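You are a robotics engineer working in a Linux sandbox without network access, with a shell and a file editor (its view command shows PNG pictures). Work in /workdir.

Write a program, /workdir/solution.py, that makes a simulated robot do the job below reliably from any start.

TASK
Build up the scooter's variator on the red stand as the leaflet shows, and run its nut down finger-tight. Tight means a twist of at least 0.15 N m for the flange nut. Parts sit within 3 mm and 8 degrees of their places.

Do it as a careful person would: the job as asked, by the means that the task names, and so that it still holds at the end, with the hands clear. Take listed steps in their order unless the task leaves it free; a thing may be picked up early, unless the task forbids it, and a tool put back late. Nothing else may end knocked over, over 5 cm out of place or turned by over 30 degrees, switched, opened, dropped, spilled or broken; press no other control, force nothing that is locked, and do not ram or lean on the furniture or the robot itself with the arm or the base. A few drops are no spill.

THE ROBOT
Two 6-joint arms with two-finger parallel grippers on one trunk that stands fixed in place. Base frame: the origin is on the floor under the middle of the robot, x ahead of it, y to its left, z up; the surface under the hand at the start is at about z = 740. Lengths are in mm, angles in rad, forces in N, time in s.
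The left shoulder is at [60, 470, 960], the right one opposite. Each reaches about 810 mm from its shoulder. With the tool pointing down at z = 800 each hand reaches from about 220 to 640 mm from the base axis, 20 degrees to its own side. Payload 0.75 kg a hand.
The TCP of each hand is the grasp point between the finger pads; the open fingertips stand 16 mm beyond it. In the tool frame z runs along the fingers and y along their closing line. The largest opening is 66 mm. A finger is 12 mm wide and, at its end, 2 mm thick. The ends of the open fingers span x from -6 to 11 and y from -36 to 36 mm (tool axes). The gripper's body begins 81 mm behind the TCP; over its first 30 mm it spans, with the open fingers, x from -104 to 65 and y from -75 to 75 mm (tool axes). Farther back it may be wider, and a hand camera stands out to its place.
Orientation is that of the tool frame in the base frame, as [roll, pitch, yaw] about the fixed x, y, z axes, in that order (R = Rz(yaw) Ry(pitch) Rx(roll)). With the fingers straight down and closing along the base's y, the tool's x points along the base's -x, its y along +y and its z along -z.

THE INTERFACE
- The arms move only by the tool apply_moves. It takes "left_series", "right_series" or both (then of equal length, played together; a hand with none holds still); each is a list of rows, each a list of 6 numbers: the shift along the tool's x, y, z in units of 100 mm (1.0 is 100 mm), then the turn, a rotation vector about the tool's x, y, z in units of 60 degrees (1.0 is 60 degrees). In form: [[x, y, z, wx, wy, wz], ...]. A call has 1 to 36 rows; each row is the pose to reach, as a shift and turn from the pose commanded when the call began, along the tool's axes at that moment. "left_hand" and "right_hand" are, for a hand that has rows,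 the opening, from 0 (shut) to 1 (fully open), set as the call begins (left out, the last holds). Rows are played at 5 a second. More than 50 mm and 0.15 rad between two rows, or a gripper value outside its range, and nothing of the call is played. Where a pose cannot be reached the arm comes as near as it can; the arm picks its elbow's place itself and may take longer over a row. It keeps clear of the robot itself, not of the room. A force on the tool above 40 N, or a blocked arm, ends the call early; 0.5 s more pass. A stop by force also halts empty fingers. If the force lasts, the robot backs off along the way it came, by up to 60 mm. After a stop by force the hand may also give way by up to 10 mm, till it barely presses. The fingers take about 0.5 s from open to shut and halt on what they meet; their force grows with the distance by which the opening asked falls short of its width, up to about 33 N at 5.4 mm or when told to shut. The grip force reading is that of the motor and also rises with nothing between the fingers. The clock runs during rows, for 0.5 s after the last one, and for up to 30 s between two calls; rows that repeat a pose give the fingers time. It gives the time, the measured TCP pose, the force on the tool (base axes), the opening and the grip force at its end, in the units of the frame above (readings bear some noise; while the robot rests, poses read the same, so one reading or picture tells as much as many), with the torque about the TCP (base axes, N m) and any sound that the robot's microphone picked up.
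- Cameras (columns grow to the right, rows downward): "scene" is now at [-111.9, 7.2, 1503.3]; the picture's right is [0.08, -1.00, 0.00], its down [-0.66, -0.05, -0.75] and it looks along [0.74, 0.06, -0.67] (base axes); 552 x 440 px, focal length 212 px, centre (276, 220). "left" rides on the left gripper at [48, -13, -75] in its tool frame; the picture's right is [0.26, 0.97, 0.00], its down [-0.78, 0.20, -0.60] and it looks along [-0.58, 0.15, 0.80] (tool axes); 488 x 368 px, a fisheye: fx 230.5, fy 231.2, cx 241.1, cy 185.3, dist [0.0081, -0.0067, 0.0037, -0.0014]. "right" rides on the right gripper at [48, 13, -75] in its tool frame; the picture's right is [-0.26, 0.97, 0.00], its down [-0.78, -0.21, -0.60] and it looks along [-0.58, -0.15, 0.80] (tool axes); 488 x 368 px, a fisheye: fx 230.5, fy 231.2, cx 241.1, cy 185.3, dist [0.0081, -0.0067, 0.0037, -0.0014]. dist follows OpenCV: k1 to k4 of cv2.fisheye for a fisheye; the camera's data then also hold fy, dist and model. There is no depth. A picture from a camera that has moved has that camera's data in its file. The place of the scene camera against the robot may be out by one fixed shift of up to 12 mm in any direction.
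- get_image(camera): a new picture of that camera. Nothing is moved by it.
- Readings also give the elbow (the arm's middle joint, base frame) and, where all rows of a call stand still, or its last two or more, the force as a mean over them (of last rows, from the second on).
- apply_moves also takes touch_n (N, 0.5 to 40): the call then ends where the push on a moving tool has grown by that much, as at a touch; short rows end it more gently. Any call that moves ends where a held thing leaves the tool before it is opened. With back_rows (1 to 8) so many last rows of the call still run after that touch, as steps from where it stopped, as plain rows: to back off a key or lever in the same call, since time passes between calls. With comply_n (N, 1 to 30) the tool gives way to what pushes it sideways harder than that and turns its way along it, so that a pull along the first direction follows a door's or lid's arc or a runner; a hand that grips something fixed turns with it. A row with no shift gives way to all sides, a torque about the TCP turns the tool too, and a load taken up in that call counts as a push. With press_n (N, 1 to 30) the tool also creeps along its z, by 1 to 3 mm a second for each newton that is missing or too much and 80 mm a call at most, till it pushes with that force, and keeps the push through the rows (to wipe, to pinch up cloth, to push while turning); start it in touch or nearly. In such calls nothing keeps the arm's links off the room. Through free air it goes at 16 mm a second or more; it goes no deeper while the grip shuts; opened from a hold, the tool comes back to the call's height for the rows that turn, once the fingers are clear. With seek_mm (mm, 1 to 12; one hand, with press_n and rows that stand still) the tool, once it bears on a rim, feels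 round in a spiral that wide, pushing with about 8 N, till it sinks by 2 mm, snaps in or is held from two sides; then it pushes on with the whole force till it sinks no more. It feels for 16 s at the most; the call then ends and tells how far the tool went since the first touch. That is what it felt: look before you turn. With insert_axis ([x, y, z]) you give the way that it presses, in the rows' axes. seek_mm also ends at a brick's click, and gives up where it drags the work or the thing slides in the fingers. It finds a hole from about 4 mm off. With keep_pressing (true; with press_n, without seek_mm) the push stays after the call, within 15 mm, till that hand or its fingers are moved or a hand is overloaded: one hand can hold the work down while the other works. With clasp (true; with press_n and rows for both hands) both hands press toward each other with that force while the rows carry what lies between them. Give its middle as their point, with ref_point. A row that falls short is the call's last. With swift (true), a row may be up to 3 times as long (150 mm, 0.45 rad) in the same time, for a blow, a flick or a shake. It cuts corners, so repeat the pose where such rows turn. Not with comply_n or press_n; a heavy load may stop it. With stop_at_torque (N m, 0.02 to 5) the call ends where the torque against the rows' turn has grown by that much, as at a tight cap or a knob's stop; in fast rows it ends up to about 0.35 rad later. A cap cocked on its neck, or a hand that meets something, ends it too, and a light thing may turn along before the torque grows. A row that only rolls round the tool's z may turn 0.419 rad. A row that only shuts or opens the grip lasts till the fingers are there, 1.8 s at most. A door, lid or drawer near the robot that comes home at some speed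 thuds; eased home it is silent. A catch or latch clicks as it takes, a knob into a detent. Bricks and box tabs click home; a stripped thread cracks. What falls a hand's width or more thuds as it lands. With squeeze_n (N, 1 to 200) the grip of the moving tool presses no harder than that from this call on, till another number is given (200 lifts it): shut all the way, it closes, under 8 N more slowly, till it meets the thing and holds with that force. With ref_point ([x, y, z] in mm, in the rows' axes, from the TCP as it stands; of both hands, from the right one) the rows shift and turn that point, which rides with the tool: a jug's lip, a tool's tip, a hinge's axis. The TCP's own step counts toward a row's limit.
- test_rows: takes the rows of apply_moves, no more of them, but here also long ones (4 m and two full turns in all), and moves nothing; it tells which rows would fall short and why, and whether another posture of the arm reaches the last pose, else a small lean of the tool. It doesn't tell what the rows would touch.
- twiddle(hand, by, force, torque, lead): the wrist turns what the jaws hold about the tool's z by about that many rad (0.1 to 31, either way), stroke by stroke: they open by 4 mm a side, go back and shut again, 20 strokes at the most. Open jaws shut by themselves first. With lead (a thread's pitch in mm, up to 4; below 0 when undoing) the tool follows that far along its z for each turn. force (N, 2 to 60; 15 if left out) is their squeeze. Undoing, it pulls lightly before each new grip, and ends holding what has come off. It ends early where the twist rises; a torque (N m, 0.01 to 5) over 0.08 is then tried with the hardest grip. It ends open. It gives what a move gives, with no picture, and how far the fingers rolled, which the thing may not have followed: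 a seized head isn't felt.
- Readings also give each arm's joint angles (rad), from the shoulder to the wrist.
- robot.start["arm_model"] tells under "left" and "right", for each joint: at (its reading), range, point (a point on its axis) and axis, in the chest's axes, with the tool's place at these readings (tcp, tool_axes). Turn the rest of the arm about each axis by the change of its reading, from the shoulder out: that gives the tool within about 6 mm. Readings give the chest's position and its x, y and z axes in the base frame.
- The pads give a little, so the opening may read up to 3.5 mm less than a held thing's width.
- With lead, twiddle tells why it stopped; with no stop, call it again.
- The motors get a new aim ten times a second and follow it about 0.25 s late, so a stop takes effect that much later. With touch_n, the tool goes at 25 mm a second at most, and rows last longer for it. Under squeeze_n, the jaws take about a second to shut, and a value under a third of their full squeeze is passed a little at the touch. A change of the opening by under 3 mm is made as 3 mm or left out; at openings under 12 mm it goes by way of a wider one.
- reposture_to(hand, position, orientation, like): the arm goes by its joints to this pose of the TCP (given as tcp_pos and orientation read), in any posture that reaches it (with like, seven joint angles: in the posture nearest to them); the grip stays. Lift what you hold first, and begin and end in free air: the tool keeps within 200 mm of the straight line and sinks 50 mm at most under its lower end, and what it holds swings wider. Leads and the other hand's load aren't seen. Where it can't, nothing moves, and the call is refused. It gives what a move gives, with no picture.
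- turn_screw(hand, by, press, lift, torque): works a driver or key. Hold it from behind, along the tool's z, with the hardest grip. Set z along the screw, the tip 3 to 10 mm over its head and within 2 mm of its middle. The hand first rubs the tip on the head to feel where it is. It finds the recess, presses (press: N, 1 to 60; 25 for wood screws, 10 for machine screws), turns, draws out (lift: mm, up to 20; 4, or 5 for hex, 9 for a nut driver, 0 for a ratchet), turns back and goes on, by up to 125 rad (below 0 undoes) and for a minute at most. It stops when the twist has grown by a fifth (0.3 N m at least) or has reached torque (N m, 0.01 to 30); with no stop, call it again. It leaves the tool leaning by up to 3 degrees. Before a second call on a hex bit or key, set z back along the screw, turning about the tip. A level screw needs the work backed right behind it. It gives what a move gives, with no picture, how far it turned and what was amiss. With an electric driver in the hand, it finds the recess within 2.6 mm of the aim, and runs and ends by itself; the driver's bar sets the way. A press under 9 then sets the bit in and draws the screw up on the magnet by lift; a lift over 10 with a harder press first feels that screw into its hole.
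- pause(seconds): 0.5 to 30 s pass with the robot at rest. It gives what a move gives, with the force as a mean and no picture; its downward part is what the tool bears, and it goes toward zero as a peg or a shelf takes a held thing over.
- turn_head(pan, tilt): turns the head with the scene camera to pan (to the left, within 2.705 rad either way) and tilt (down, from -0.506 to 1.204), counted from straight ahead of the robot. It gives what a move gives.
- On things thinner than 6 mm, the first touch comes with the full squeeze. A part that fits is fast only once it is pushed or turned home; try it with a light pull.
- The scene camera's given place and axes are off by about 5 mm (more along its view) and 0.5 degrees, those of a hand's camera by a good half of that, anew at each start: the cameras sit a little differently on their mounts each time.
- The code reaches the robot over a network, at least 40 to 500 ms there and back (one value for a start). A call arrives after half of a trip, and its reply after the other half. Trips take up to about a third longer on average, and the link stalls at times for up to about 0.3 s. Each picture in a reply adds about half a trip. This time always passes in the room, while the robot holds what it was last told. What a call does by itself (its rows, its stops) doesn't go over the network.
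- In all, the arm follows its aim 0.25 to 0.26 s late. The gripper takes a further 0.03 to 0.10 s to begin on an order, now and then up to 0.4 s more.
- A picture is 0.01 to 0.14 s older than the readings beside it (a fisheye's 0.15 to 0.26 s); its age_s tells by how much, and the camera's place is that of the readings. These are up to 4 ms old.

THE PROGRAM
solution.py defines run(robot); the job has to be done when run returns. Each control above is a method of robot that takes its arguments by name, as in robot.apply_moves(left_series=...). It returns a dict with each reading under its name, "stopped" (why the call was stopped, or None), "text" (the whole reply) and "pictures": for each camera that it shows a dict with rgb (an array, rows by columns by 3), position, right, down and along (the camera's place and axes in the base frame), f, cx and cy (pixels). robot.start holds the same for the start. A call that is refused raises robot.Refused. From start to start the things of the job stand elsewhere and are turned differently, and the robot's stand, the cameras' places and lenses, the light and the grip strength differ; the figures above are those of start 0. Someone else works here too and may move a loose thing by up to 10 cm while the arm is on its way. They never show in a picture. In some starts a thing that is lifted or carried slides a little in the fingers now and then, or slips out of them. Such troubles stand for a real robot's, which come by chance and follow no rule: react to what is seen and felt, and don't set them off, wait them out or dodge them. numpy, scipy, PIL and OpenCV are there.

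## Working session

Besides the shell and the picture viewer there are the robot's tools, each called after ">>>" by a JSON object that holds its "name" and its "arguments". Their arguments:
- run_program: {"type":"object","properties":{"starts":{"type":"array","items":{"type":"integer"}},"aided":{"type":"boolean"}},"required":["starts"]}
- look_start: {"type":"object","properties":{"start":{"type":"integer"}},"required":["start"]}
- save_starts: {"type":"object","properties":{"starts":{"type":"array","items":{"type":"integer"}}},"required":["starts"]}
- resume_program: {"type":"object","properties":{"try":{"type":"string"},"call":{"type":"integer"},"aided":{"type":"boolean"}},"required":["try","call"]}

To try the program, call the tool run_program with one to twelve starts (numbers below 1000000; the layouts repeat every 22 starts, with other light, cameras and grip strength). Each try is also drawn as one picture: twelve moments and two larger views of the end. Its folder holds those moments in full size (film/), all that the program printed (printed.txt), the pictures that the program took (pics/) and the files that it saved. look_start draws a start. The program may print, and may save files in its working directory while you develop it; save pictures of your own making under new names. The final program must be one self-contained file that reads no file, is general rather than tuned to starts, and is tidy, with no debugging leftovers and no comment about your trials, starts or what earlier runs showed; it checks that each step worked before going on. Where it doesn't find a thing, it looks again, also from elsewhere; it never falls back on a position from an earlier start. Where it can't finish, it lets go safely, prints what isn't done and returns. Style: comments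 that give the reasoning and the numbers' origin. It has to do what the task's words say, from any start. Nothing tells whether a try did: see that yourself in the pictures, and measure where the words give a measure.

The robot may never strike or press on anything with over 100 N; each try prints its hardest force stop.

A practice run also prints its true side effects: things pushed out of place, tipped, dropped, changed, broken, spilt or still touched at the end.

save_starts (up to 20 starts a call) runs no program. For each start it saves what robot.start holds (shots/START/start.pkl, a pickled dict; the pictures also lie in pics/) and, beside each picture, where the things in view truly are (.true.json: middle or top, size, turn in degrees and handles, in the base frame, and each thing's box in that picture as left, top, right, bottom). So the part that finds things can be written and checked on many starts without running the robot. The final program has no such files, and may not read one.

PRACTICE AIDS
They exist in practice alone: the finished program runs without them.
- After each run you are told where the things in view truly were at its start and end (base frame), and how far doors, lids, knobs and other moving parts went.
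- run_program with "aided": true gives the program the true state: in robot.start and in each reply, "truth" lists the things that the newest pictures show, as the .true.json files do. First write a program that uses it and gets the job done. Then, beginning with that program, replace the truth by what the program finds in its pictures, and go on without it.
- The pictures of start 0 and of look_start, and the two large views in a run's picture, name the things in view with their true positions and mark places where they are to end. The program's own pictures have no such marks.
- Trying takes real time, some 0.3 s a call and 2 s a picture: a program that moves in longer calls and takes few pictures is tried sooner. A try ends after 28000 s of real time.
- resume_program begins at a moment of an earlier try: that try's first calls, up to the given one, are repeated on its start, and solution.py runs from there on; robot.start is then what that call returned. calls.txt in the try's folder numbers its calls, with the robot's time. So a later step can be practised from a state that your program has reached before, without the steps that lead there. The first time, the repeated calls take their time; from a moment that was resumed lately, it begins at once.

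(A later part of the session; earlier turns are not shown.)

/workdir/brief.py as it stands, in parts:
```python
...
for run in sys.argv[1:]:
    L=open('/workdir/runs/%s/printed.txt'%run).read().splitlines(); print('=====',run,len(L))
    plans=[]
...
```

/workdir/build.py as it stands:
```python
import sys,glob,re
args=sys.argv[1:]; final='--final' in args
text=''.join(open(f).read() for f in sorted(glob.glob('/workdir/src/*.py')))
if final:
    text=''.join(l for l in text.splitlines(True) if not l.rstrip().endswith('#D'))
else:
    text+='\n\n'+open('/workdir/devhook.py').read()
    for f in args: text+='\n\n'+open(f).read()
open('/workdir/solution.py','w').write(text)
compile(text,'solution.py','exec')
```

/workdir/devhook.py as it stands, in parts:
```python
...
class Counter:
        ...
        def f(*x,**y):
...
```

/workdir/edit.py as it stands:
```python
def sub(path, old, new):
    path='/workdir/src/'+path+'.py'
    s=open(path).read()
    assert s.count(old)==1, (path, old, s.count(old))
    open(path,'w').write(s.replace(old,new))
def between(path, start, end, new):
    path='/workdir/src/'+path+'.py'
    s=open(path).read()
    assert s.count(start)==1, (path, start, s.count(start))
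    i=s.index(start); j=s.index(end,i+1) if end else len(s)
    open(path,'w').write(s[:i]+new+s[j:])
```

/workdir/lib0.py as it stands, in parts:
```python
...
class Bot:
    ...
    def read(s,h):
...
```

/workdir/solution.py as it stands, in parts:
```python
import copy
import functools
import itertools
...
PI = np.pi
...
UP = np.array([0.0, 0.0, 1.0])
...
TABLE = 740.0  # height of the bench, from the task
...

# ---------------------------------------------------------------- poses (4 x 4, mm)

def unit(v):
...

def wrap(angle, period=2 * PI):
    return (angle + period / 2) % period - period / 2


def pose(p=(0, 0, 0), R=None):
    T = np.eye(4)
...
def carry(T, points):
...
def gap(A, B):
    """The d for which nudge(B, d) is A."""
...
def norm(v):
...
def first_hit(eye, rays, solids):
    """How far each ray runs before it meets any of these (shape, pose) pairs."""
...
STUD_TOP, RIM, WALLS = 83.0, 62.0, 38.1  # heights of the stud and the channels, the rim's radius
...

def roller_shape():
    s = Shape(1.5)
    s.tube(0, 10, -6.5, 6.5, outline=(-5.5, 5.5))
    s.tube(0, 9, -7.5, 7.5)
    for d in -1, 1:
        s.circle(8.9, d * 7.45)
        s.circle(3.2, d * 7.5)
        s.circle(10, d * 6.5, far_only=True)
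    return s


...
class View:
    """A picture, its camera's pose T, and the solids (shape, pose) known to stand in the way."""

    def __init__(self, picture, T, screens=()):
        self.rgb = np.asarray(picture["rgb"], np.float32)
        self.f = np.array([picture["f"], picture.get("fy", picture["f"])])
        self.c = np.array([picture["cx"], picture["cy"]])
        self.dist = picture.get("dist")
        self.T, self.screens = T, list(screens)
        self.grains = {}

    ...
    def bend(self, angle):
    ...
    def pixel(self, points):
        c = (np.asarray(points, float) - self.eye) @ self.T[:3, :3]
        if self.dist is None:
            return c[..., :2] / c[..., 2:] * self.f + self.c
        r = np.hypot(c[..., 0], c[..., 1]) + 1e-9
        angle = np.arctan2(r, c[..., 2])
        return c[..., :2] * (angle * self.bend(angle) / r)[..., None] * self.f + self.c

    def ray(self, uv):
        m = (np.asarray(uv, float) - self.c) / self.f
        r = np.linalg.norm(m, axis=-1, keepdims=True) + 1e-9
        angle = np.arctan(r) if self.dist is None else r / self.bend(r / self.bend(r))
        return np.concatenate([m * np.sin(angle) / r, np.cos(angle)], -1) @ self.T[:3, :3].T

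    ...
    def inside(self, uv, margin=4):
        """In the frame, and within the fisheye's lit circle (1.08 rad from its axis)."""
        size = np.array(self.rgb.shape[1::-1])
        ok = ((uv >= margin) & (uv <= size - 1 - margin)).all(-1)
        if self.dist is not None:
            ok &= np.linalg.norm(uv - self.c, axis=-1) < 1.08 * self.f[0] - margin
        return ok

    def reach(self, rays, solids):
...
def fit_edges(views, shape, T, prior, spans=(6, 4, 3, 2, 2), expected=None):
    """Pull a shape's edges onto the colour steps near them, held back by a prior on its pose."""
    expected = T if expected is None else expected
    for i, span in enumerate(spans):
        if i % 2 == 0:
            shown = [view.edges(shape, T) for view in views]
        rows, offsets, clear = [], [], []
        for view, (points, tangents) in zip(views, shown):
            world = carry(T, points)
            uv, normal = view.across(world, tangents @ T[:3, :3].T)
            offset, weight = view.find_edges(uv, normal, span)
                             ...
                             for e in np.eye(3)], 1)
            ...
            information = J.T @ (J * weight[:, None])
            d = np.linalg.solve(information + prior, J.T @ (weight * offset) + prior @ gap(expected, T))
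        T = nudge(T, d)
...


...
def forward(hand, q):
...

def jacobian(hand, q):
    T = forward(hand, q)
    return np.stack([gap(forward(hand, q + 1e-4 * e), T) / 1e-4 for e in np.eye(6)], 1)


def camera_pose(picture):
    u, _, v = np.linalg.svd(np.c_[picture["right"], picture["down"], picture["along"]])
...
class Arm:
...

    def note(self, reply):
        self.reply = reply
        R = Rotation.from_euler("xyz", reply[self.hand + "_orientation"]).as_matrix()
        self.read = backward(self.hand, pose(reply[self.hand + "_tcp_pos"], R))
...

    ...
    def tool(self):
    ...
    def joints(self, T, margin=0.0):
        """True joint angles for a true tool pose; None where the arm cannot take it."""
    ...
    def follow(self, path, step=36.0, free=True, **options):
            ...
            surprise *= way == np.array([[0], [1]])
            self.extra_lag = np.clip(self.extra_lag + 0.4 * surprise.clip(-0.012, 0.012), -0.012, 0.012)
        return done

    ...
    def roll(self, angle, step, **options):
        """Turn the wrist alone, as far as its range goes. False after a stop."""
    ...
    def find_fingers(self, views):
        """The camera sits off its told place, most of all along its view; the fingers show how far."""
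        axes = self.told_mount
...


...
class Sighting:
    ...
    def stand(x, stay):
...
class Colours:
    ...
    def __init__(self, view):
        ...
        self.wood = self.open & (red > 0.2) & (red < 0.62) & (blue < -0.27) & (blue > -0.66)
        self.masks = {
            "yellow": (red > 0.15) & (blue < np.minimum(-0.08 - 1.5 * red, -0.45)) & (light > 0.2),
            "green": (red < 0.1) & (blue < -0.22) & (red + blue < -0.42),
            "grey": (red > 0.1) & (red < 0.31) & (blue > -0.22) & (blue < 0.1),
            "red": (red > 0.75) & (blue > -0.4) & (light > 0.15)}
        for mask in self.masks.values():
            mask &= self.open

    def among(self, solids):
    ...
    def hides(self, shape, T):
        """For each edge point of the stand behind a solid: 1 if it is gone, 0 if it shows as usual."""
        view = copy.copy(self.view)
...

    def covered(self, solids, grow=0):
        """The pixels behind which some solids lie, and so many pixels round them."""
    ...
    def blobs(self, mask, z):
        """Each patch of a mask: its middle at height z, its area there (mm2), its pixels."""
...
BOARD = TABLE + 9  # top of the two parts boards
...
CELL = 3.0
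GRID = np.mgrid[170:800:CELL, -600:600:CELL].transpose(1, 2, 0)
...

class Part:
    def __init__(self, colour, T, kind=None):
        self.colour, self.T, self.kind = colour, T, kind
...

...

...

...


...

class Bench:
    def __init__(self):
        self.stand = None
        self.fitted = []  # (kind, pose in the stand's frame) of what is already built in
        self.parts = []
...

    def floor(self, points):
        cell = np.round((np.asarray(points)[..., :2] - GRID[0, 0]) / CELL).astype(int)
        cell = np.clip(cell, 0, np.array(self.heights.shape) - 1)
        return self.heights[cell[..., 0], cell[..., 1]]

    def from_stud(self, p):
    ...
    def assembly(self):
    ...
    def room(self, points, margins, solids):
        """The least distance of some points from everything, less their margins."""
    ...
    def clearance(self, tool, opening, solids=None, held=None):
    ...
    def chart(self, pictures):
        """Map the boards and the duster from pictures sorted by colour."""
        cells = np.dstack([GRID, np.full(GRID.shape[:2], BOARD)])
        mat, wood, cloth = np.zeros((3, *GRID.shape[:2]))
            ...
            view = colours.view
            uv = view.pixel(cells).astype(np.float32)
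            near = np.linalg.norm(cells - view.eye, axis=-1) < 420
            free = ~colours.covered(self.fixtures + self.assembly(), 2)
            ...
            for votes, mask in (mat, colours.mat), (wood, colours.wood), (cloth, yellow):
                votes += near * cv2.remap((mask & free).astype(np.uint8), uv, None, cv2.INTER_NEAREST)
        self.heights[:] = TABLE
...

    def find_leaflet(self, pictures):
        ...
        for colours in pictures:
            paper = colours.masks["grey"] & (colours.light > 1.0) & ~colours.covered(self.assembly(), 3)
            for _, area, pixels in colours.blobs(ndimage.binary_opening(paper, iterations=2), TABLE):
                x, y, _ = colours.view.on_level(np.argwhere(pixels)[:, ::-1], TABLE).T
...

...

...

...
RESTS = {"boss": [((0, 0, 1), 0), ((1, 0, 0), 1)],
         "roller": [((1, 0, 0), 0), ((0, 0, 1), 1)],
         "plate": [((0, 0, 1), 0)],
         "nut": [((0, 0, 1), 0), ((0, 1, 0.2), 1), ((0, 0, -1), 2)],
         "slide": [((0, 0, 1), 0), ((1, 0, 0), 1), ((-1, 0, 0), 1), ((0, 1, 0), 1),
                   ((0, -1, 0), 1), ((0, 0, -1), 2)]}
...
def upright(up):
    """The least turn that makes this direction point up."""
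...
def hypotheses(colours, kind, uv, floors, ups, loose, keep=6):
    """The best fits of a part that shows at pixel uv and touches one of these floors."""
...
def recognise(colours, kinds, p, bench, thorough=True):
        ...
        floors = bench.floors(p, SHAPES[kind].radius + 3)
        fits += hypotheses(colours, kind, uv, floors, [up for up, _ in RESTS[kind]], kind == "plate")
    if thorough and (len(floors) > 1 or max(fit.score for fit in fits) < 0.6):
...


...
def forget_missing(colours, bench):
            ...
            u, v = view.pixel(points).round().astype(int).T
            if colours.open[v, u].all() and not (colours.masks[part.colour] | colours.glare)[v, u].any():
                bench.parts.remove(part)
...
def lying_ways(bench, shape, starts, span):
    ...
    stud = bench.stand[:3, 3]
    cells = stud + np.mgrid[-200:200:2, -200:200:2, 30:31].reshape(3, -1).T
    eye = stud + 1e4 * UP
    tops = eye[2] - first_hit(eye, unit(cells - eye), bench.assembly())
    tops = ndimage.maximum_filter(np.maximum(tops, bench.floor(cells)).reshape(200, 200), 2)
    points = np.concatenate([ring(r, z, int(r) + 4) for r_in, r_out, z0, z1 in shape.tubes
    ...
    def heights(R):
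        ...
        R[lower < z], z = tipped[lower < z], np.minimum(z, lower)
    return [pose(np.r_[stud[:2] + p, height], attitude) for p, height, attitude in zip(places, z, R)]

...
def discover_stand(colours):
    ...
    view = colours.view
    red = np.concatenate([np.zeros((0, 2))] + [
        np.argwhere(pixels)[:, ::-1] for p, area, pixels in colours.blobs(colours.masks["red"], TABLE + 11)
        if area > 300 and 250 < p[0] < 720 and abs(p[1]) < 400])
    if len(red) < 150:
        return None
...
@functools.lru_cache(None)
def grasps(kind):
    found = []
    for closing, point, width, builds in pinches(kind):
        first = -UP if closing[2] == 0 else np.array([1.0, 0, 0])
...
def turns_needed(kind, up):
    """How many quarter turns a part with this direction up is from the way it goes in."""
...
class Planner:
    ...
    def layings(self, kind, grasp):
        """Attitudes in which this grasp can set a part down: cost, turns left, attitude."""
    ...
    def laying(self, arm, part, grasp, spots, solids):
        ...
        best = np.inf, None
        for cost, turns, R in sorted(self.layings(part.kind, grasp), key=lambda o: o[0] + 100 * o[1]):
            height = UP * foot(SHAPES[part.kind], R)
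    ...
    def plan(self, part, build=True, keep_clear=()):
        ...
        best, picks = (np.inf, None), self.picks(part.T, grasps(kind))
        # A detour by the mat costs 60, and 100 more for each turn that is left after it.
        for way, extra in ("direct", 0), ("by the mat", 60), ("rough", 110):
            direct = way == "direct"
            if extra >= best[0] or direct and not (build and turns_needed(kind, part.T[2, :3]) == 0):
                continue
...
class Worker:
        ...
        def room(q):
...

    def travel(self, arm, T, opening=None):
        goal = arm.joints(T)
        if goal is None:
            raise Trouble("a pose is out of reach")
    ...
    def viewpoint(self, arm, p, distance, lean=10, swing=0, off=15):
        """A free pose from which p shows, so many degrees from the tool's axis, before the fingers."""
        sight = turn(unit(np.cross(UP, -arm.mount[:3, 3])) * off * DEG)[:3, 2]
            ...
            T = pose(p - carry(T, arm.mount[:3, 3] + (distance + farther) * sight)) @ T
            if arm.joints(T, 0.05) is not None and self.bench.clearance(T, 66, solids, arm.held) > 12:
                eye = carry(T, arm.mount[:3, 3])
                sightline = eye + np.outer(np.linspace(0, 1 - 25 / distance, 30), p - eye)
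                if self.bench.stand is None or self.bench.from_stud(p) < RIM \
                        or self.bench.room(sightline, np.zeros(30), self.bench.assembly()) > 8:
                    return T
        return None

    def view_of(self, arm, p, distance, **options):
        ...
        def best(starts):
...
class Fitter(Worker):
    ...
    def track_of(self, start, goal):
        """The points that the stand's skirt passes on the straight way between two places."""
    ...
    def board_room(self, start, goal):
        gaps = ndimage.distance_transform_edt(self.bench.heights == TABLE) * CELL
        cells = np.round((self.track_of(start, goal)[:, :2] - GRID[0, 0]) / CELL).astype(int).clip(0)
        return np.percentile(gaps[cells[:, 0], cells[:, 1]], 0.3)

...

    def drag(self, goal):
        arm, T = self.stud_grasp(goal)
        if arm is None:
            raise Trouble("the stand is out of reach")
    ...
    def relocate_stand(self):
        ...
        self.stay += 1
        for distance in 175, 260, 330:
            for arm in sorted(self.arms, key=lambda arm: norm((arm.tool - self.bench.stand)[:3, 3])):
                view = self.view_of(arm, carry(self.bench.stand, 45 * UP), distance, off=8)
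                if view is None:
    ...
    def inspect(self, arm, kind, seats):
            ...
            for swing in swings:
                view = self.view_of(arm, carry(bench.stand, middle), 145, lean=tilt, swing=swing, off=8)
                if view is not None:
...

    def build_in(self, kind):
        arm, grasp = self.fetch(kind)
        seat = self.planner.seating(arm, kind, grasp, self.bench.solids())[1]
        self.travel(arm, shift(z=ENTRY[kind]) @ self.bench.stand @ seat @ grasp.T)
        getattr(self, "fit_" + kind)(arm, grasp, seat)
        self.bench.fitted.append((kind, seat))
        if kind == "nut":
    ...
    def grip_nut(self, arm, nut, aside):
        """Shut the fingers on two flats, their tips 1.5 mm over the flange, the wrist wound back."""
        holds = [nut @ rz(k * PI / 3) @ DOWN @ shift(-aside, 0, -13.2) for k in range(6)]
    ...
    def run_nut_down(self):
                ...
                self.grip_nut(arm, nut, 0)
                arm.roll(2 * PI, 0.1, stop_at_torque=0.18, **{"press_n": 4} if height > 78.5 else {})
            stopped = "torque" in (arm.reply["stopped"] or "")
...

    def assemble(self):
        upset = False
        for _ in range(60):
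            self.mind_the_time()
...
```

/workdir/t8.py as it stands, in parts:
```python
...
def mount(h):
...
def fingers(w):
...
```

```bash
cd /workdir && cat > /tmp/e.py <<'E'
exec(open('/workdir/edit.py').read())
sub('a_base','''import copy
import functools''','''"""Builds up a scooter's variator as its leaflet shows, and runs the nut down finger-tight.

The order is boss, six rollers, ramp plate, three slide pieces, flange nut.

The seats leave about a millimetre of play, while the arms' readings are off by several, so all is
measured in the hand cameras' pictures, by fitting solid models to the edges in them:

1. Both hands sweep the bench and calibrate themselves on the red stand.
2. The stand is slid to where a hand can reach down over it upright.
3. Each part is looked at from close by and picked up; one that lies the wrong way is turned by
   setting it down on the mat and taking it anew. One picture then shows both the part in the
   fingers and its seat, so that the arm's errors drop out. The part is felt in, and inspected.
4. The wrist runs the nut down, till it has twice stopped on the twist with the nut on the hub.

After any mishap the hands are emptied, the bench is looked over again and the job is taken up
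where it stands. Lengths are in mm; poses are 4 x 4 matrices in the base frame unless noted.
"""

import copy
import functools''')
sub('a_base','''def wrap(angle, period=2 * PI):
    return (angle + period / 2) % period - period / 2


''','')
sub('a_base','# ---------------------------------------------------------------- poses (4 x 4, mm)','# ---------------------------------------------------------------- poses')
sub('e_arm','''def jacobian(hand, q):
    T = forward(hand, q)
    return np.stack([gap(forward(hand, q + 1e-4 * e), T) / 1e-4 for e in np.eye(6)], 1)


''','')
# fisheye only
sub('d_view','''    """A picture, its camera's pose T, and the solids (shape, pose) known to stand in the way."""''','''    """A fisheye picture, its camera's pose T, and the solids (shape, pose) in the way."""''')
sub('d_view','''        self.f = np.array([picture["f"], picture.get("fy", picture["f"])])''','''        self.f = np.array([picture["f"], picture["fy"]])''')
sub('d_view','''picture.get("dist")''','''picture["dist"]''')
sub('d_view','''        if self.dist is None:
            return c[..., :2] / c[..., 2:] * self.f + self.c
''','')
sub('d_view','''        angle = np.arctan(r) if self.dist is None else r / self.bend(r / self.bend(r))''','''        angle = r / self.bend(r / self.bend(r))''')
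sub('d_view','''        ok = ((uv >= margin) & (uv <= size - 1 - margin)).all(-1)
        if self.dist is not None:
            ok &= np.linalg.norm(uv - self.c, axis=-1) < 1.08 * self.f[0] - margin
        return ok
''','''        framed = ((uv >= margin) & (uv <= size - 1 - margin)).all(-1)
        return framed & (np.linalg.norm(uv - self.c, axis=-1) < 1.08 * self.f[0] - margin)
''')
sub('d_view','''            d = np.linalg.solve(information + prior, J.T @ (weight * offset) + prior @ gap(expected, T))''','''            pull = J.T @ (weight * offset) + prior @ gap(expected, T)
            d = np.linalg.solve(information + prior, pull)''')
sub('e_arm','''            self.extra_lag = np.clip(self.extra_lag + 0.4 * surprise.clip(-0.012, 0.012), -0.012, 0.012)''','''            most = 0.012  # rad, about as much as the friction itself; more is a touch
            self.extra_lag = np.clip(self.extra_lag + 0.4 * surprise.clip(-most, most), -most, most)''')
sub('e_arm','''The camera sits off its told place, most of all along its view; the fingers show how far.''','''The camera sits off its told place, most along its view; the fingers show how far.''')
sub('f_colour','''For each edge point of the stand behind a solid: 1 if it is gone, 0 if it shows as usual.''','''For each edge point of the stand behind a solid: 1 if it is gone, 0 if it shows.''')
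sub('f_colour','''        self.masks = {
            "yellow": (red > 0.15) & (blue < np.minimum(-0.08 - 1.5 * red, -0.45)) & (light > 0.2),
            "green": (red < 0.1) & (blue < -0.22) & (red + blue < -0.42),
            "grey": (red > 0.1) & (red < 0.31) & (blue > -0.22) & (blue < 0.1),
            "red": (red > 0.75) & (blue > -0.4) & (light > 0.15)}
        for mask in self.masks.values():
            mask &= self.open
''','''        masks = {
            "yellow": (red > 0.15) & (blue < np.minimum(-0.08 - 1.5 * red, -0.45)) & (light > 0.2),
            "green": (red < 0.1) & (blue < -0.22) & (red + blue < -0.42),
            "grey": (red > 0.1) & (red < 0.31) & (blue > -0.22) & (blue < 0.1),
            "red": (red > 0.75) & (blue > -0.4) & (light > 0.15)}
        self.masks = {colour: mask & self.open for colour, mask in masks.items()}
''')
sub('g_bench','''                votes += near * cv2.remap((mask & free).astype(np.uint8), uv, None, cv2.INTER_NEAREST)''','''                mask = (mask & free).astype(np.uint8)
                votes += near * cv2.remap(mask, uv, None, cv2.INTER_NEAREST)''')
sub('g_bench','''            paper = colours.masks["grey"] & (colours.light > 1.0) & ~colours.covered(self.assembly(), 3)
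            for _, area, pixels in colours.blobs(ndimage.binary_opening(paper, iterations=2), TABLE):''','''            pale = colours.masks["grey"] & (colours.light > 1.0)
            pale = ndimage.binary_opening(pale & ~colours.covered(self.assembly(), 3), iterations=2)
            for _, area, pixels in colours.blobs(pale, TABLE):''')
sub('h_find','''        fits += hypotheses(colours, kind, uv, floors, [up for up, _ in RESTS[kind]], kind == "plate")''','''        ups = [up for up, _ in RESTS[kind]]
        fits += hypotheses(colours, kind, uv, floors, ups, kind == "plate")''')
sub('h_find','''            if colours.open[v, u].all() and not (colours.masks[part.colour] | colours.glare)[v, u].any():''','''            possible = colours.masks[part.colour] | colours.glare | ~colours.open
            if not possible[v, u].any():''')
sub('h_find','''    return [pose(np.r_[stud[:2] + p, height], attitude) for p, height, attitude in zip(places, z, R)]''','''    return [pose(p, attitude) for p, attitude in zip(np.c_[stud[:2] + places, z], R)]''')
sub('h_find','''    red = np.concatenate([np.zeros((0, 2))] + [
        np.argwhere(pixels)[:, ::-1] for p, area, pixels in colours.blobs(colours.masks["red"], TABLE + 11)
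        if area > 300 and 250 < p[0] < 720 and abs(p[1]) < 400])
''','''    red = np.zeros((0, 2))
    for p, area, pixels in colours.blobs(colours.masks["red"], TABLE + 11):
        if area > 300 and 250 < p[0] < 720 and abs(p[1]) < 400:  # on the bench, within reach
            red = np.r_[red, np.argwhere(pixels)[:, ::-1]]
''')
sub('i_grasp','''        for cost, turns, R in sorted(self.layings(part.kind, grasp), key=lambda o: o[0] + 100 * o[1]):''','''        ways = sorted(self.layings(part.kind, grasp), key=lambda way: way[0] + 100 * way[1])
        for cost, turns, R in ways:''')
sub('i_grasp','''        # A detour by the mat costs 60, and 100 more for each turn that is left after it.
''','''        ready = build and turns_needed(kind, part.T[2, :3]) == 0
        # A detour by the mat costs 60, and 100 more for each turn that is left after it.
''')
sub('i_grasp','''            if extra >= best[0] or direct and not (build and turns_needed(kind, part.T[2, :3]) == 0):''','''            if extra >= best[0] or direct and not ready:''')
sub('j_job','''A free pose from which p shows, so many degrees from the tool's axis, before the fingers.''','''A free pose from which p shows ahead of the fingers, off degrees from the tool's axis.''')
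sub('j_job','''            if arm.joints(T, 0.05) is not None and self.bench.clearance(T, 66, solids, arm.held) > 12:
                eye = carry(T, arm.mount[:3, 3])
                sightline = eye + np.outer(np.linspace(0, 1 - 25 / distance, 30), p - eye)
                if self.bench.stand is None or self.bench.from_stud(p) < RIM \\
                        or self.bench.room(sightline, np.zeros(30), self.bench.assembly()) > 8:
                    return T
''','''            if arm.joints(T, 0.05) is None or self.bench.clearance(T, 66, solids, arm.held) <= 12:
                continue
            eye = carry(T, arm.mount[:3, 3])
            sightline = eye + np.outer(np.linspace(0, 1 - 25 / distance, 30), p - eye)
            if self.bench.stand is None or self.bench.from_stud(p) < RIM \\
                    or self.bench.room(sightline, np.zeros(30), self.bench.assembly()) > 8:
                return T
''')
sub('k_steps','''        cells = np.round((self.track_of(start, goal)[:, :2] - GRID[0, 0]) / CELL).astype(int).clip(0)
        return np.percentile(gaps[cells[:, 0], cells[:, 1]], 0.3)''','''        return np.percentile(gaps[cells(self.track_of(start, goal))], 0.3)''')
sub('g_bench','''    def floor(self, points):
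        cell = np.round((np.asarray(points)[..., :2] - GRID[0, 0]) / CELL).astype(int)
        cell = np.clip(cell, 0, np.array(self.heights.shape) - 1)
        return self.heights[cell[..., 0], cell[..., 1]]
''','''    def floor(self, points):
        return self.heights[cells(points)]
''')
sub('g_bench','''class Part:
    def __init__''','''def cells(points):
    """The index of the cells of GRID over which some points lie."""
    index = np.round((np.asarray(points)[..., :2] - GRID[0, 0]) / CELL).astype(int)
    index = np.clip(index, 0, np.array(GRID.shape[:2]) - 1)
    return index[..., 0], index[..., 1]


class Part:
    """A loose thing; its kind is None till it has been looked at closely."""

    def __init__''')
sub('g_bench','''        cells = np.dstack([GRID, np.full(GRID.shape[:2], BOARD)])''','''        points = np.dstack([GRID, np.full(GRID.shape[:2], BOARD)])''')
sub('g_bench','''            uv = view.pixel(cells).astype(np.float32)
            near = np.linalg.norm(cells - view.eye, axis=-1) < 420''','''            uv = view.pixel(points).astype(np.float32)
            near = np.linalg.norm(points - view.eye, axis=-1) < 420''')
sub('h_find','''    cells = stud + np.mgrid[-200:200:2, -200:200:2, 30:31].reshape(3, -1).T
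    eye = stud + 1e4 * UP
    tops = eye[2] - first_hit(eye, unit(cells - eye), bench.assembly())
    tops = ndimage.maximum_filter(np.maximum(tops, bench.floor(cells)).reshape(200, 200), 2)''','''    grid = stud + np.mgrid[-200:200:2, -200:200:2, 30:31].reshape(3, -1).T
    eye = stud + 1e4 * UP
    tops = eye[2] - first_hit(eye, unit(grid - eye), bench.assembly())
    tops = ndimage.maximum_filter(np.maximum(tops, bench.floor(grid)).reshape(200, 200), 2)''')
sub('g_bench','''class Bench:
    def __init__''','''class Bench:
    """What is known of the bench: its heights, the stand, and the parts."""

    def __init__''')
sub('k_steps','''        for distance in 175, 260, 330:
            for arm in sorted(self.arms, key=lambda arm: norm((arm.tool - self.bench.stand)[:3, 3])):
                view = self.view_of(arm, carry(self.bench.stand, 45 * UP), distance, off=8)''','''        middle = carry(self.bench.stand, 45 * UP)
        for distance in 175, 260, 330:
            for arm in sorted(self.arms, key=lambda arm: norm(arm.tool[:3, 3] - middle)):
                view = self.view_of(arm, middle, distance, off=8)''')
sub('k_steps','''                view = self.view_of(arm, carry(bench.stand, middle), 145, lean=tilt, swing=swing, off=8)''','''                target = carry(bench.stand, middle)
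                view = self.view_of(arm, target, 145, lean=tilt, swing=swing, off=8)''')
sub('k_steps','''Shut the fingers on two flats, their tips 1.5 mm over the flange, the wrist wound back.''','''Shut the fingers on two flats, the tips 1.5 mm over the flange, the wrist wound back.''')
sub('k_steps','''                arm.roll(2 * PI, 0.1, stop_at_torque=0.18, **{"press_n": 4} if height > 78.5 else {})''','''                push = {"press_n": 4} if height > 78.5 else {}  # till the thread has it
                arm.roll(2 * PI, 0.1, stop_at_torque=0.18, **push)''')
sub('k_steps','''        getattr(self, "fit_" + kind)(arm, grasp, seat)
''','''        fit = {"boss": self.fit_boss, "roller": self.fit_roller, "plate": self.fit_plate,
               "slide": self.fit_slide, "nut": self.fit_nut}[kind]
        fit(arm, grasp, seat)
''')
sub('k_steps','''    def build_in(self, kind):
''','''    def build_in(self, kind):
        """Fetch a part, put it into a free seat, let go and look whether it sits well."""
''')
sub('k_steps','''    def assemble(self):
''','''    def assemble(self):
        """Go through the steps, recovering from each mishap, till the nut is tight."""
''')
sub('k_steps','''    def drag(self, goal):
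''','''    def drag(self, goal):
        """Slide the stand by its bare stud, in a straight line to goal."""
''')
sub('j_job','''    def travel(self, arm, T, opening=None):
''','''    def travel(self, arm, T, opening=None):
        """Go to a pose clear of everything, the other hand making way."""
''')
sub('i_grasp','''def grasps(kind):
''','''def grasps(kind):
    """Each pinch of a part, approached from all round in steps of 5 degrees."""
''')
sub('c_models','''def roller_shape():
''','''def roller_shape():
    """Axis along z; its rims are chamfered."""
''')
sub('e_arm','''    def note(self, reply):
''','''    def note(self, reply):
        """Take in the readings of a reply."""
''')
E
python3 /tmp/e.py && python3 build.py --final && python3 unused.py; grep -n "jacobian\|wrap(" devhook.py; sed -n 1,60p solution.py | head -40
```

```text
no doc ['run', '__init__', '__init__', '__init__', 'fit_nut']
2548 lines
[]
"""Builds up a scooter's variator as its leaflet shows, and runs the nut down finger-tight.

The order is boss, six rollers, ramp plate, three slide pieces, flange nut.

The seats leave about a millimetre of play, while the arms' readings are off by several, so all is
measured in the hand cameras' pictures, by fitting solid models to the edges in them:

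1. Both hands sweep the bench and calibrate themselves on the red stand.
2. The stand is slid to where a hand can reach down over it upright.
3. Each part is looked at from close by and picked up; one that lies the wrong way is turned by
   setting it down on the mat and taking it anew. One picture then shows both the part in the
   fingers and its seat, so that the arm's errors drop out. The part is felt in, and inspected.
4. The wrist runs the nut down, till it has twice stopped on the twist with the nut on the hub.

After any mishap the hands are emptied, the bench is looked over again and the job is taken up
where it stands. Lengths are in mm; poses are 4 x 4 matrices in the base frame unless noted.
"""

import copy
import functools
import itertools

import cv2
import numpy as np
from scipy import ndimage
from scipy.optimize import least_squares
from scipy.spatial import ConvexHull
from scipy.spatial.transform import Rotation

PI = np.pi
DEG = PI / 180
UP = np.array([0.0, 0.0, 1.0])
HANDS = ("left", "right")
TABLE = 740.0  # height of the bench, from the task


class Trouble(Exception):
    """A step did not go as planned."""
```

```bash
cd /workdir && cat >> devhook.py <<'E'
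import builtins as _b, sys as _sys
def print(*a):
    if _os.getcwd()!='/workdir':
        with open('log.txt','a') as f: _b.print(*a,file=f)
        if _sys._getframe(1).f_code.co_name in('run','assemble','recover','take','inspect') and not str(a[0]).startswith(' '): _b.print(*a)
    else: _b.print(*a)
E
sed -i "s#L=open('/workdir/runs/%s/printed.txt'%run)#import os; f='/workdir/runs/%s/log.txt'%run; L=open(f if os.path.exists(f) else f.replace('log.txt','printed.txt'))#" brief.py && python3 build.py
```

```text
(no output)
```

>>> {"name": "run_program", "arguments": {"starts": [220,221,222,223,224,225,226,227]}}

```text
start 220: the program ran to its end; ended at 1013 s after 444 calls; force stops 0; side effects: none; picture: runs/034_start220/film.png
truly, at the start (base frame, mm): variator pulley middle [459.0, 48.0, 781.0], turned 33.0 degrees; steel boss middle [611.0, 372.0, 768.0], turned 84.0 degrees; ramp plate middle [465.0, -132.0, 761.0], turned 72.0 degrees; roller weight middle [667.0, 304.0, 750.0], turned -38.0 degrees; roller weight middle [647.0, -162.0, 759.0], turned -118.0 degrees; roller weight middle [572.0, 357.0, 759.0], turned 140.0 degrees; roller weight middle [485.0, -241.0, 759.0], turned 159.0 degrees; roller weight middle [547.0, 168.0, 759.0], turned -88.0 degrees; roller weight middle [563.0, -127.0, 759.0], turned 19.0 degrees; slide piece middle [439.0, 194.0, 758.0], turned 127.0 degrees; slide piece middle [546.0, 206.0, 758.0], turned -161.0 degrees; slide piece middle [481.0, 294.0, 758.0], turned 1.0 degrees; flange nut middle [412.0, -284.0, 746.0], turned 170.0 degrees; parts board middle [540.0, -185.0, 748.0], turned -90.0 degrees; parts board middle [540.0, 265.0, 748.0], turned -90.0 degrees
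truly, at the end (base frame, mm): variator pulley middle [334.0, 8.0, 781.0], turned 35.0 degrees; ramp plate middle [334.0, 8.0, 799.0], turned 155.0 degrees; slide piece middle [289.0, 29.0, 797.0], turned 155.0 degrees; slide piece middle [339.0, -42.0, 797.0], turned -85.0 degrees; slide piece middle [375.0, 36.0, 797.0], turned 36.0 degrees; flange nut middle [334.0, 8.0, 812.0], turned -160.0 degrees; duster middle [509.0, 507.0, 759.0], its own corners [[434.0, 566.0, 769.0], [487.0, 512.0, 741.0], [467.0, 449.0, 741.0], [581.0, 581.0, 741.0]], 28% lying open; parts board middle [540.0, 265.0, 748.0], turned -90.0 degrees; parts board middle [540.0, -185.0, 748.0], turned -90.0 degrees
the variator is built and its nut is tight

start 221: the program ran to its end; ended at 1232 s after 555 calls; force stops 0; side effects: none; picture: runs/034_start221/film.png
truly, at the start (base frame, mm): variator pulley middle [532.0, 47.0, 781.0], turned -90.0 degrees; steel boss middle [578.0, 135.0, 751.0], turned 4.0 degrees; ramp plate middle [495.0, -105.0, 763.0], turned 79.0 degrees; roller weight middle [509.0, 236.0, 759.0], turned -96.0 degrees; roller weight middle [503.0, -209.0, 759.0], turned 24.0 degrees; roller weight middle [568.0, 310.0, 759.0], turned -170.0 degrees; roller weight middle [660.0, -250.0, 750.0], turned 85.0 degrees; roller weight middle [417.0, 356.0, 747.0], turned -37.0 degrees; roller weight middle [611.0, -88.0, 759.0], turned 103.0 degrees; slide piece middle [521.0, 324.0, 758.0], turned 120.0 degrees; slide piece middle [567.0, 227.0, 758.0], turned -44.0 degrees; slide piece middle [527.0, 393.0, 746.0], turned -144.0 degrees; flange nut middle [589.0, -271.0, 755.0], turned 166.0 degrees; parts board middle [525.0,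 -170.0, 748.0], turned -95.0 degrees; parts board middle [540.0, 265.0, 748.0], turned -90.0 degrees; duster middle [509.0, 507.0, 759.0], its own corners [[434.0, 565.0, 769.0], [487.0, 512.0, 741.0], [467.0, 449.0, 741.0], [581.0, 580.0, 741.0]], 28% lying open
truly, at the end (base frame, mm): variator pulley middle [336.0, 25.0, 781.0], turned -85.0 degrees; ramp plate middle [336.0, 25.0, 799.0], turned 155.0 degrees; slide piece middle [292.0, 47.0, 797.0], turned 154.0 degrees; slide piece middle [340.0, -25.0, 797.0], turned -85.0 degrees; slide piece middle [377.0, 53.0, 797.0], turned 34.0 degrees; flange nut middle [336.0, 25.0, 812.0], turned 141.0 degrees; duster middle [509.0, 507.0, 759.0], its own corners [[434.0, 565.0, 769.0], [487.0, 512.0, 741.0], [467.0, 449.0, 741.0], [581.0, 580.0, 741.0]], 28% lying open; parts board middle [540.0, 265.0, 748.0], turned -90.0 degrees; parts board middle [525.0, -170.0, 748.0], turned -95.0 degrees
the variator is built and its nut is tight

start 222: the program ran to its end; ended at 1621 s after 646 calls; force stops 0; side effects: none; picture: runs/034_start222/film.png
truly, at the start (base frame, mm): variator pulley middle [502.0, -59.0, 781.0], turned 19.0 degrees; steel boss middle [554.0, 81.0, 768.0], turned -152.0 degrees; ramp plate middle [548.0, -308.0, 761.0], turned -79.0 degrees; roller weight middle [416.0, 250.0, 747.0], turned 97.0 degrees; roller weight middle [514.0, -217.0, 759.0], turned 171.0 degrees; roller weight middle [496.0, 96.0, 759.0], turned 107.0 degrees; roller weight middle [389.0, -213.0, 747.0], turned 69.0 degrees; roller weight middle [667.0, 148.0, 747.0], turned -90.0 degrees; roller weight middle [667.0, -333.0, 747.0], turned 45.0 degrees; slide piece middle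 [500.0, 246.0, 758.0], turned -5.0 degrees; slide piece middle [445.0, 150.0, 758.0], turned -57.0 degrees; slide piece middle [563.0, 174.0, 758.0], turned 16.0 degrees; flange nut middle [659.0, -229.0, 752.0], turned 143.0 degrees; parts board middle [540.0, 165.0, 748.0], turned -90.0 degrees; duster middle [509.0, 407.0, 759.0], its own corners [[434.0, 465.0, 769.0], [487.0, 412.0, 741.0], [467.0, 349.0, 741.0], [581.0, 480.0, 741.0]], 28% lying open
truly, at the end (base frame, mm): variator pulley middle [336.0, 7.0, 781.0], turned 25.0 degrees; ramp plate middle [337.0, 6.0, 799.0], turned -96.0 degrees; slide piece middle [297.0, 34.0, 797.0], turned 144.0 degrees; slide piece middle [382.0, 27.0, 797.0], turned 25.0 degrees; slide piece middle [331.0, -43.0, 797.0], turned -95.0 degrees; flange nut middle [336.0, 7.0, 812.0], turned -113.0 degrees; duster middle [509.0, 407.0, 759.0], its own corners [[434.0, 465.0, 769.0], [487.0, 412.0, 741.0], [467.0, 349.0, 741.0], [581.0, 480.0, 741.0]], 28% lying open; parts board middle [540.0, -285.0, 748.0], turned -90.0 degrees; parts board middle [540.0, 165.0, 748.0], turned -90.0 degrees
a slide does not sit well
the variator is built and its nut is tight

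start 223: the program ran to its end; ended at 1449 s after 691 calls; force stops 0; side effects: none; picture: runs/034_start223/film.png
truly, at the start (base frame, mm): variator pulley middle [495.0, 29.0, 781.0], turned -96.0 degrees; steel boss middle [649.0, 119.0, 751.0], turned 0.0 degrees; ramp plate middle [469.0, -146.0, 762.0], turned 26.0 degrees; roller weight middle [546.0, 175.0, 759.0], turned 102.0 degrees; roller weight middle [645.0, -192.0, 759.0], turned 75.0 degrees; roller weight middle [521.0, 269.0, 759.0], turned 101.0 degrees; roller weight middle [570.0, -159.0, 759.0], turned 126.0 degrees; roller weight middle [573.0, 307.0, 759.0], turned -160.0 degrees; roller weight middle [598.0, -321.0, 747.0], turned -114.0 degrees; slide piece middle [600.0, 205.0, 757.0], turned -90.0 degrees; slide piece middle [643.0, 274.0, 758.0], turned -77.0 degrees; slide piece middle [494.0, 402.0, 746.0], turned -55.0 degrees; flange nut middle [508.0, -279.0, 755.0], turned 65.0 degrees; parts board middle [540.0, 265.0, 748.0], turned -90.0 degrees; parts board middle [540.0, -185.0, 748.0], turned -90.0 degrees; duster middle [509.0, 507.0, 759.0], its own corners [[434.0, 565.0, 769.0], [487.0, 512.0, 741.0], [467.0, 449.0, 741.0], [581.0, 580.0, 741.0]], 28% lying open
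truly, at the end (base frame, mm): variator pulley middle [335.0, 12.0, 781.0], turned -96.0 degrees; ramp plate middle [335.0, 12.0, 799.0], turned 144.0 degrees; slide piece middle [381.0, 32.0, 797.0], turned 24.0 degrees; slide piece middle [330.0, -38.0, 797.0], turned -97.0 degrees; slide piece middle [295.0, 40.0, 797.0], turned 144.0 degrees; flange nut middle [335.0, 12.0, 812.0], turned 123.0 degrees; duster middle [509.0, 507.0, 759.0], its own corners [[434.0, 565.0, 769.0], [487.0, 512.0, 741.0], [467.0, 449.0, 741.0], [581.0, 580.0, 741.0]], 28% lying open; parts board middle [539.0, 265.0, 748.0], turned -90.0 degrees; parts board middle [540.0, -185.0, 748.0], turned -90.0 degrees
the slide has turned in the fingers
the variator is built and its nut is tight

start 224: the program ran to its end; ended at 1156 s after 510 calls; force stops 0; side effects: none; picture: runs/034_start224/film.png
truly, at the start (base frame, mm): variator pulley middle [585.0, 30.0, 781.0], turned -143.0 degrees; steel boss middle [589.0, 301.0, 768.0], turned -103.0 degrees; ramp plate middle [472.0, -161.0, 762.0], turned 163.0 degrees; roller weight middle [609.0, 262.0, 759.0], turned 72.0 degrees; roller weight middle [579.0, -247.0, 759.0], turned -91.0 degrees; roller weight middle [555.0, 395.0, 747.0], turned 138.0 degrees; roller weight middle [412.0, -349.0, 750.0], turned -65.0 degrees; roller weight middle [525.0, 263.0, 759.0], turned 100.0 degrees; roller weight middle [587.0, -111.0, 759.0], turned -108.0 degrees; slide piece middle [569.0, 253.0, 758.0], turned -73.0 degrees; slide piece middle [531.0, 181.0, 758.0], turned -152.0 degrees; slide piece middle [455.0, 257.0, 758.0], turned 84.0 degrees; flange nut middle [593.0, -189.0, 755.0], turned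 -147.0 degrees; parts board middle [541.0, 265.0, 748.0], turned -92.0 degrees; parts board middle [540.0, -185.0, 748.0], turned -90.0 degrees; duster middle [509.0, 507.0, 759.0], its own corners [[434.0, 565.0, 769.0], [487.0, 512.0, 741.0], [467.0, 449.0, 741.0], [581.0, 580.0, 741.0]], 28% lying open
truly, at the end (base frame, mm): variator pulley middle [339.0, 12.0, 781.0], turned -136.0 degrees; ramp plate middle [338.0, 12.0, 799.0], turned -136.0 degrees; slide piece middle [386.0, -2.0, 797.0], turned -16.0 degrees; slide piece middle [303.0, -23.0, 797.0], turned -136.0 degrees; slide piece middle [326.0, 60.0, 797.0], turned 104.0 degrees; flange nut middle [339.0, 12.0, 812.0], turned -151.0 degrees; duster middle [509.0, 507.0, 759.0], its own corners [[434.0, 565.0, 769.0], [487.0, 512.0, 741.0], [467.0, 449.0, 741.0], [581.0, 580.0, 741.0]], 28% lying open; parts board middle [541.0, 265.0, 748.0], turned -92.0 degrees; parts board middle [540.0, -185.0, 748.0], turned -90.0 degrees
the roller is not in the fingers as planned
the variator is built and its nut is tight

start 225: the program ran to its end; ended at 1102 s after 494 calls; force stops 0; side effects: none; picture: runs/034_start225/film.png
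truly, at the start (base frame, mm): variator pulley middle [578.0, 51.0, 781.0], turned 152.0 degrees; steel boss middle [521.0, 234.0, 768.0], turned 49.0 degrees; ramp plate middle [516.0, -135.0, 763.0], turned 24.0 degrees; roller weight middle [550.0, 357.0, 759.0], turned -83.0 degrees; roller weight middle [441.0, -299.0, 759.0], turned 165.0 degrees; roller weight middle [642.0, 333.0, 759.0], turned 91.0 degrees; roller weight middle [633.0, -221.0, 759.0], turned 53.0 degrees; roller weight middle [407.0, 296.0, 747.0], turned 61.0 degrees; roller weight middle [677.0, -279.0, 747.0], turned -61.0 degrees; slide piece middle [567.0, 232.0, 758.0], turned -147.0 degrees; slide piece middle [522.0, 310.0, 758.0], turned 32.0 degrees; slide piece middle [630.0, 280.0, 758.0], turned -45.0 degrees; flange nut middle [497.0, -287.0, 755.0], turned -59.0 degrees; parts board middle [541.0, -192.0, 748.0], turned -89.0 degrees; parts board middle [548.0, 268.0, 748.0], turned -91.0 degrees
truly, at the end (base frame, mm): variator pulley middle [335.0, 6.0, 781.0], turned 151.0 degrees; ramp plate middle [336.0, 7.0, 799.0], turned 31.0 degrees; slide piece middle [292.0, 31.0, 797.0], turned 151.0 degrees; slide piece middle [378.0, 32.0, 797.0], turned 31.0 degrees; slide piece middle [336.0, -43.0, 797.0], turned -89.0 degrees; flange nut middle [335.0, 6.0, 812.0], turned -102.0 degrees; duster middle [509.0, 507.0, 759.0], its own corners [[434.0, 565.0, 769.0], [487.0, 512.0, 741.0], [467.0, 449.0, 741.0], [581.0, 580.0, 741.0]], 28% lying open; parts board middle [548.0, 268.0, 748.0], turned -91.0 degrees; parts board middle [541.0, -192.0, 748.0], turned -89.0 degrees
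the variator is built and its nut is tight

start 226: the program ran to its end; ended at 1278 s after 582 calls; force stops 1, the hardest at 40 N; side effects: none; picture: runs/034_start226/film.png
truly, at the start (base frame, mm): variator pulley middle [465.0, 43.0, 781.0], turned 95.0 degrees; steel boss middle [513.0, 187.0, 768.0], turned 100.0 degrees; ramp plate middle [515.0, -100.0, 762.0], turned -176.0 degrees; roller weight middle [554.0, 208.0, 759.0], turned -23.0 degrees; roller weight middle [668.0, -263.0, 747.0], turned -74.0 degrees; roller weight middle [679.0, 355.0, 747.0], turned -132.0 degrees; roller weight middle [513.0, -230.0, 759.0], turned -150.0 degrees; roller weight middle [495.0, 384.0, 750.0], turned 170.0 degrees; roller weight middle [626.0, -149.0, 759.0], turned 179.0 degrees; slide piece middle [457.0, 209.0, 758.0], turned 102.0 degrees; slide piece middle [596.0, 375.0, 758.0], turned 81.0 degrees; flange nut middle [614.0, -211.0, 755.0], turned 24.0 degrees; parts board middle [540.0, 265.0, 748.0], turned -90.0 degrees; parts board middle [535.0, -183.0, 748.0], turned -91.0 degrees; duster middle [509.0, 507.0, 759.0], its own corners [[434.0, 565.0, 769.0], [487.0, 512.0, 741.0], [467.0, 449.0, 741.0], [581.0, 580.0, 741.0]], 28% lying open
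truly, at the end (base frame, mm): variator pulley middle [337.0, 9.0, 781.0], turned 99.0 degrees; ramp plate middle [337.0, 9.0, 799.0], turned -142.0 degrees; slide piece middle [330.0, 58.0, 797.0], turned 99.0 degrees; slide piece middle [298.0, -22.0, 797.0], turned -141.0 degrees; slide piece middle [383.0, -10.0, 797.0], turned -22.0 degrees; duster middle [509.0, 506.0, 759.0], its own corners [[434.0, 565.0, 769.0], [487.0, 512.0, 741.0], [468.0, 450.0, 741.0], [581.0, 580.0, 741.0]], 28% lying open; parts board middle [540.0, 265.0, 748.0], turned -90.0 degrees; parts board middle [535.0, -183.0, 748.0], turned -91.0 degrees
a slide does not sit well
the variator is built and its nut is tight

start 227: the program ran to its end; ended at 1229 s after 562 calls; force stops 0; side effects: none; picture: runs/034_start227/film.png
truly, at the start (base frame, mm): variator pulley middle [470.0, -85.0, 781.0], turned 172.0 degrees; steel boss middle [492.0, 138.0, 768.0], turned 54.0 degrees; ramp plate middle [540.0, -252.0, 763.0], turned 179.0 degrees; roller weight middle [597.0, 263.0, 759.0], turned 31.0 degrees; roller weight middle [637.0, -206.0, 759.0], turned -39.0 degrees; roller weight middle [674.0, 211.0, 750.0], turned -51.0 degrees; roller weight middle [542.0, -348.0, 759.0], turned 37.0 degrees; roller weight middle [558.0, 64.0, 759.0], turned 49.0 degrees; roller weight middle [498.0, -347.0, 759.0], turned 71.0 degrees; slide piece middle [433.0, 31.0, 746.0], turned -76.0 degrees; slide piece middle [491.0, 60.0, 758.0], turned 130.0 degrees; slide piece middle [650.0, 104.0, 758.0], turned -37.0 degrees; flange nut middle [445.0, -360.0, 755.0], turned -27.0 degrees; parts board middle [540.0, 165.0, 748.0], turned -90.0 degrees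; parts board middle [539.0, -295.0, 748.0], turned -88.0 degrees; duster middle [509.0, 407.0, 759.0], its own corners [[434.0, 465.0, 769.0], [487.0, 412.0, 741.0], [467.0, 349.0, 741.0], [581.0, 480.0, 741.0]], 28% lying open
truly, at the end (base frame, mm): variator pulley middle [344.0, 4.0, 781.0], turned 177.0 degrees; ramp plate middle [344.0, 3.0, 799.0], turned -65.0 degrees; slide piece middle [295.0, 7.0, 797.0], turned 176.0 degrees; slide piece middle [372.0, 45.0, 797.0], turned 57.0 degrees; slide piece middle [366.0, -42.0, 797.0], turned -63.0 degrees; flange nut middle [344.0, 4.0, 812.0], turned -22.0 degrees; duster middle [509.0, 407.0, 759.0], its own corners [[434.0, 465.0, 769.0], [487.0, 412.0, 741.0], [467.0, 349.0, 741.0], [581.0, 480.0, 741.0]], 28% lying open; parts board middle [539.0, -295.0, 748.0], turned -88.0 degrees; parts board middle [540.0, 165.0, 748.0], turned -90.0 degrees
the variator is built and its nut is tight
```

```bash
cd /workdir && python3 brief.py 034_start22{0,1,2,3,4,5,6,7} | grep -v "held thing left\|^[0-9]* goal\|^[0-9]* drag \(left\|right\)\|is built and" | cut -c1-150
```

```text
===== 034_start220 247
plans b2 r12 r17 r22 r13 r32 r49 p5 s3 s4 s9 n3
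===== 034_start221 294
68 hold 35 w 18.8 0.27 0.75 68 (1.2 -0.0 -0.9 | -0.3 1.9 -0.2)
156 hold 81 w 14.0 0.71 0.74 54 (0.5 0.4 0.9 | -0.3 9.2 -0.0)
202 stand in 101 left 0.67 248 (0.3 -0.3 0.4 | -0.0 0.1 0.3)
plans b103 b1 r129 r10 r10 r13 r13 r88 r15 r81 r30 p6 s3 s181 s105 s6 s6 n5
===== 034_start222 347
229 seat slide 0.22 0.30 183 [-24.5 43.0 56.9 | z -0.03 -0.02 1.00 yaw 121.1] (-0.5 -0.3 -0.4 | -2.2 0.2 1.1)
232 seat slide 0.21 0.29 399 [-24.3 43.0 57.7 | z -0.04 0.00 1.00 yaw 122.1] (-0.6 -0.5 0.4 | -2.0 1.5 2.1)
233 a slide does not sit well
239 examine 116 [('slide', '0.31', '[291.8 46.8 805.3 | z 0.55 0.84 -0.04 yaw 149.0]'), ('slide', '0.27', '[290.4 47.3 807.2 | z -0.68 -0.73 0.10 yaw 
240 examine 117 [('slide', '0.24', '[292.0 46.7 805.3 | z 0.55 0.83 -0.06 yaw 149.9]'), ('slide', '0.21', '[296.2 45.1 801.0 | z -0.83 0.56 -0.03 yaw 
259 examine 127 [('slide', '0.35', '[293.3 45.0 809.4 | z 0.52 0.85 -0.07 yaw 151.6]'), ('slide', '0.32', '[297.4 42.2 800.4 | z -0.58 -0.82 -0.02 yaw
260 examine 128 [('slide', '0.28', '[292.8 42.0 803.7 | z 0.38 0.92 0.07 yaw -22.4]'), ('slide', '0.27', '[296.9 42.4 800.6 | z -0.54 -0.84 0.02 yaw -
262 pre-grasp 129 0.18 (7.7 15.1 -0.0 | -1.1 -0.1 3.3)
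264 examine 131 [('slide', '0.37', '[294.1 44.4 807.8 | z 0.54 0.84 -0.07 yaw 149.7]'), ('slide', '0.29', '[292.0 42.4 805.2 | z 0.33 0.93 0.14 yaw -1
265 examine 132 [('slide', '0.30', '[293.9 44.6 808.2 | z 0.54 0.84 -0.06 yaw 150.1]'), ('slide', '0.23', '[292.7 46.0 805.5 | z 0.64 0.77 -0.00 yaw 1
267 pre-grasp 133 0.28 (-1.6 -5.8 0.3 | -0.5 1.4 -3.0)
275 pre-grasp 137 0.78 (-0.1 -4.4 0.5 | 0.4 -1.3 0.3)
336 stand in 164 right 0.88 193 (-1.2 -4.3 0.4 | 0.3 -0.1 -1.0)
plans b21 r94 r11 r98 r10 r18 r13 r105 r16 r119 r12 p6 s3 s5 s12 s90 s133 s96 s3 n101 n1
===== 034_start223 361
52 pre-grasp 27 0.37 (-3.5 -0.7 -0.6 | 0.4 0.4 -0.4)
266 feel (1.8, 0) over (-0.8 0.3 12.6 | 0.3 0.1 -0.2) then (-0.4 -0.9 8.7 | -0.2 -0.0 -0.2) top 9.0 [0.8, -0.6, 11.1]
271 feel (-1.8, 0) over (-0.7 -0.5 12.7 | 0.1 0.1 0.0) then (0.2 -1.8 8.2 | -0.4 0.0 -0.1) top 9.0 [1.3, -1.9, 12.2]
276 feel (0, 1.6) over (0.2 -0.7 13.2 | 0.2 0.0 -0.3) then (0.7 -0.6 7.7 | -0.2 -0.2 0.0) top 9.0 [3.8, -0.1, 16.5]
281 feel (0, -1.6) over (0.1 0.4 14.2 | -0.2 0.1 0.1) then (3.0 -1.8 9.7 | -0.8 -0.7 -0.2) top 9.0 [1.4, -0.4, 12.3]
286 the slide has turned in the fingers
plans b232 b94 b1 r13 r17 r70 r12 r12 r94 r12 r43 p6 s233R s103 s4 s89 s4 s28 s107 s7 n2
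===== 034_start224 287
88 pre-grasp 43 0.47 (4.5 0.1 2.2 | -0.7 1.5 -0.7)
90 the roller is not in the fingers as planned
131 forgetting green [565.2 254.6 757. ] in view 63
plans b1 r13 r12 r99 r17 r28 r22 r104 r93 r16 p5 s3 s6 s5 n71 n2
===== 034_start225 273
255 stand in 120 right 0.58 192 (-1.7 -4.3 -2.1 | 0.5 -0.2 -0.7)
plans b1 r95 r11 r14 r14 r23 r31 r101 r28 p5 s4 s5 s19 s9 n2
===== 034_start226 325
158 right arm stopped: stopped in row 5 (right hand): the force on the tool passed its limit at 40 N (the readings are from after the stop); the comma
159 short (156.1 -107.5 -10.1 | -16.1 0.4 -30.8) [ 0.7  1.   0.6 -0.1  1.6 -0.4] [ 1.   0.7  1.2  0.1  1.1 -0.7]
220 seat slide 0.13 0.26 228 [-24.4 43.2 60.8 | z 0.00 0.05 1.00 yaw 120.6] (-0.4 -0.5 3.5 | 1.6 2.6 0.5)
223 seat slide 0.17 0.31 453 [-24.8 42.3 60.2 | z -0.05 0.07 1.00 yaw 121.7] (-1.0 0.3 2.9 | -0.4 5.0 1.7)
224 a slide does not sit well
244 stand in 121 right 0.64 186 (0.2 -0.3 -0.2 | 0.2 -0.1 0.3)
plans b1 r67 r10 r13 r29 r102 r19 r105 r13 p18 s2 s198 s102 s5 s75 s4 s5 n72 n1
===== 034_start227 298
plans s183 b1 r13 r15 r77 r17 r80 r16 r28 p6 s111 s2 s11 s92 s117 s17 n1
```

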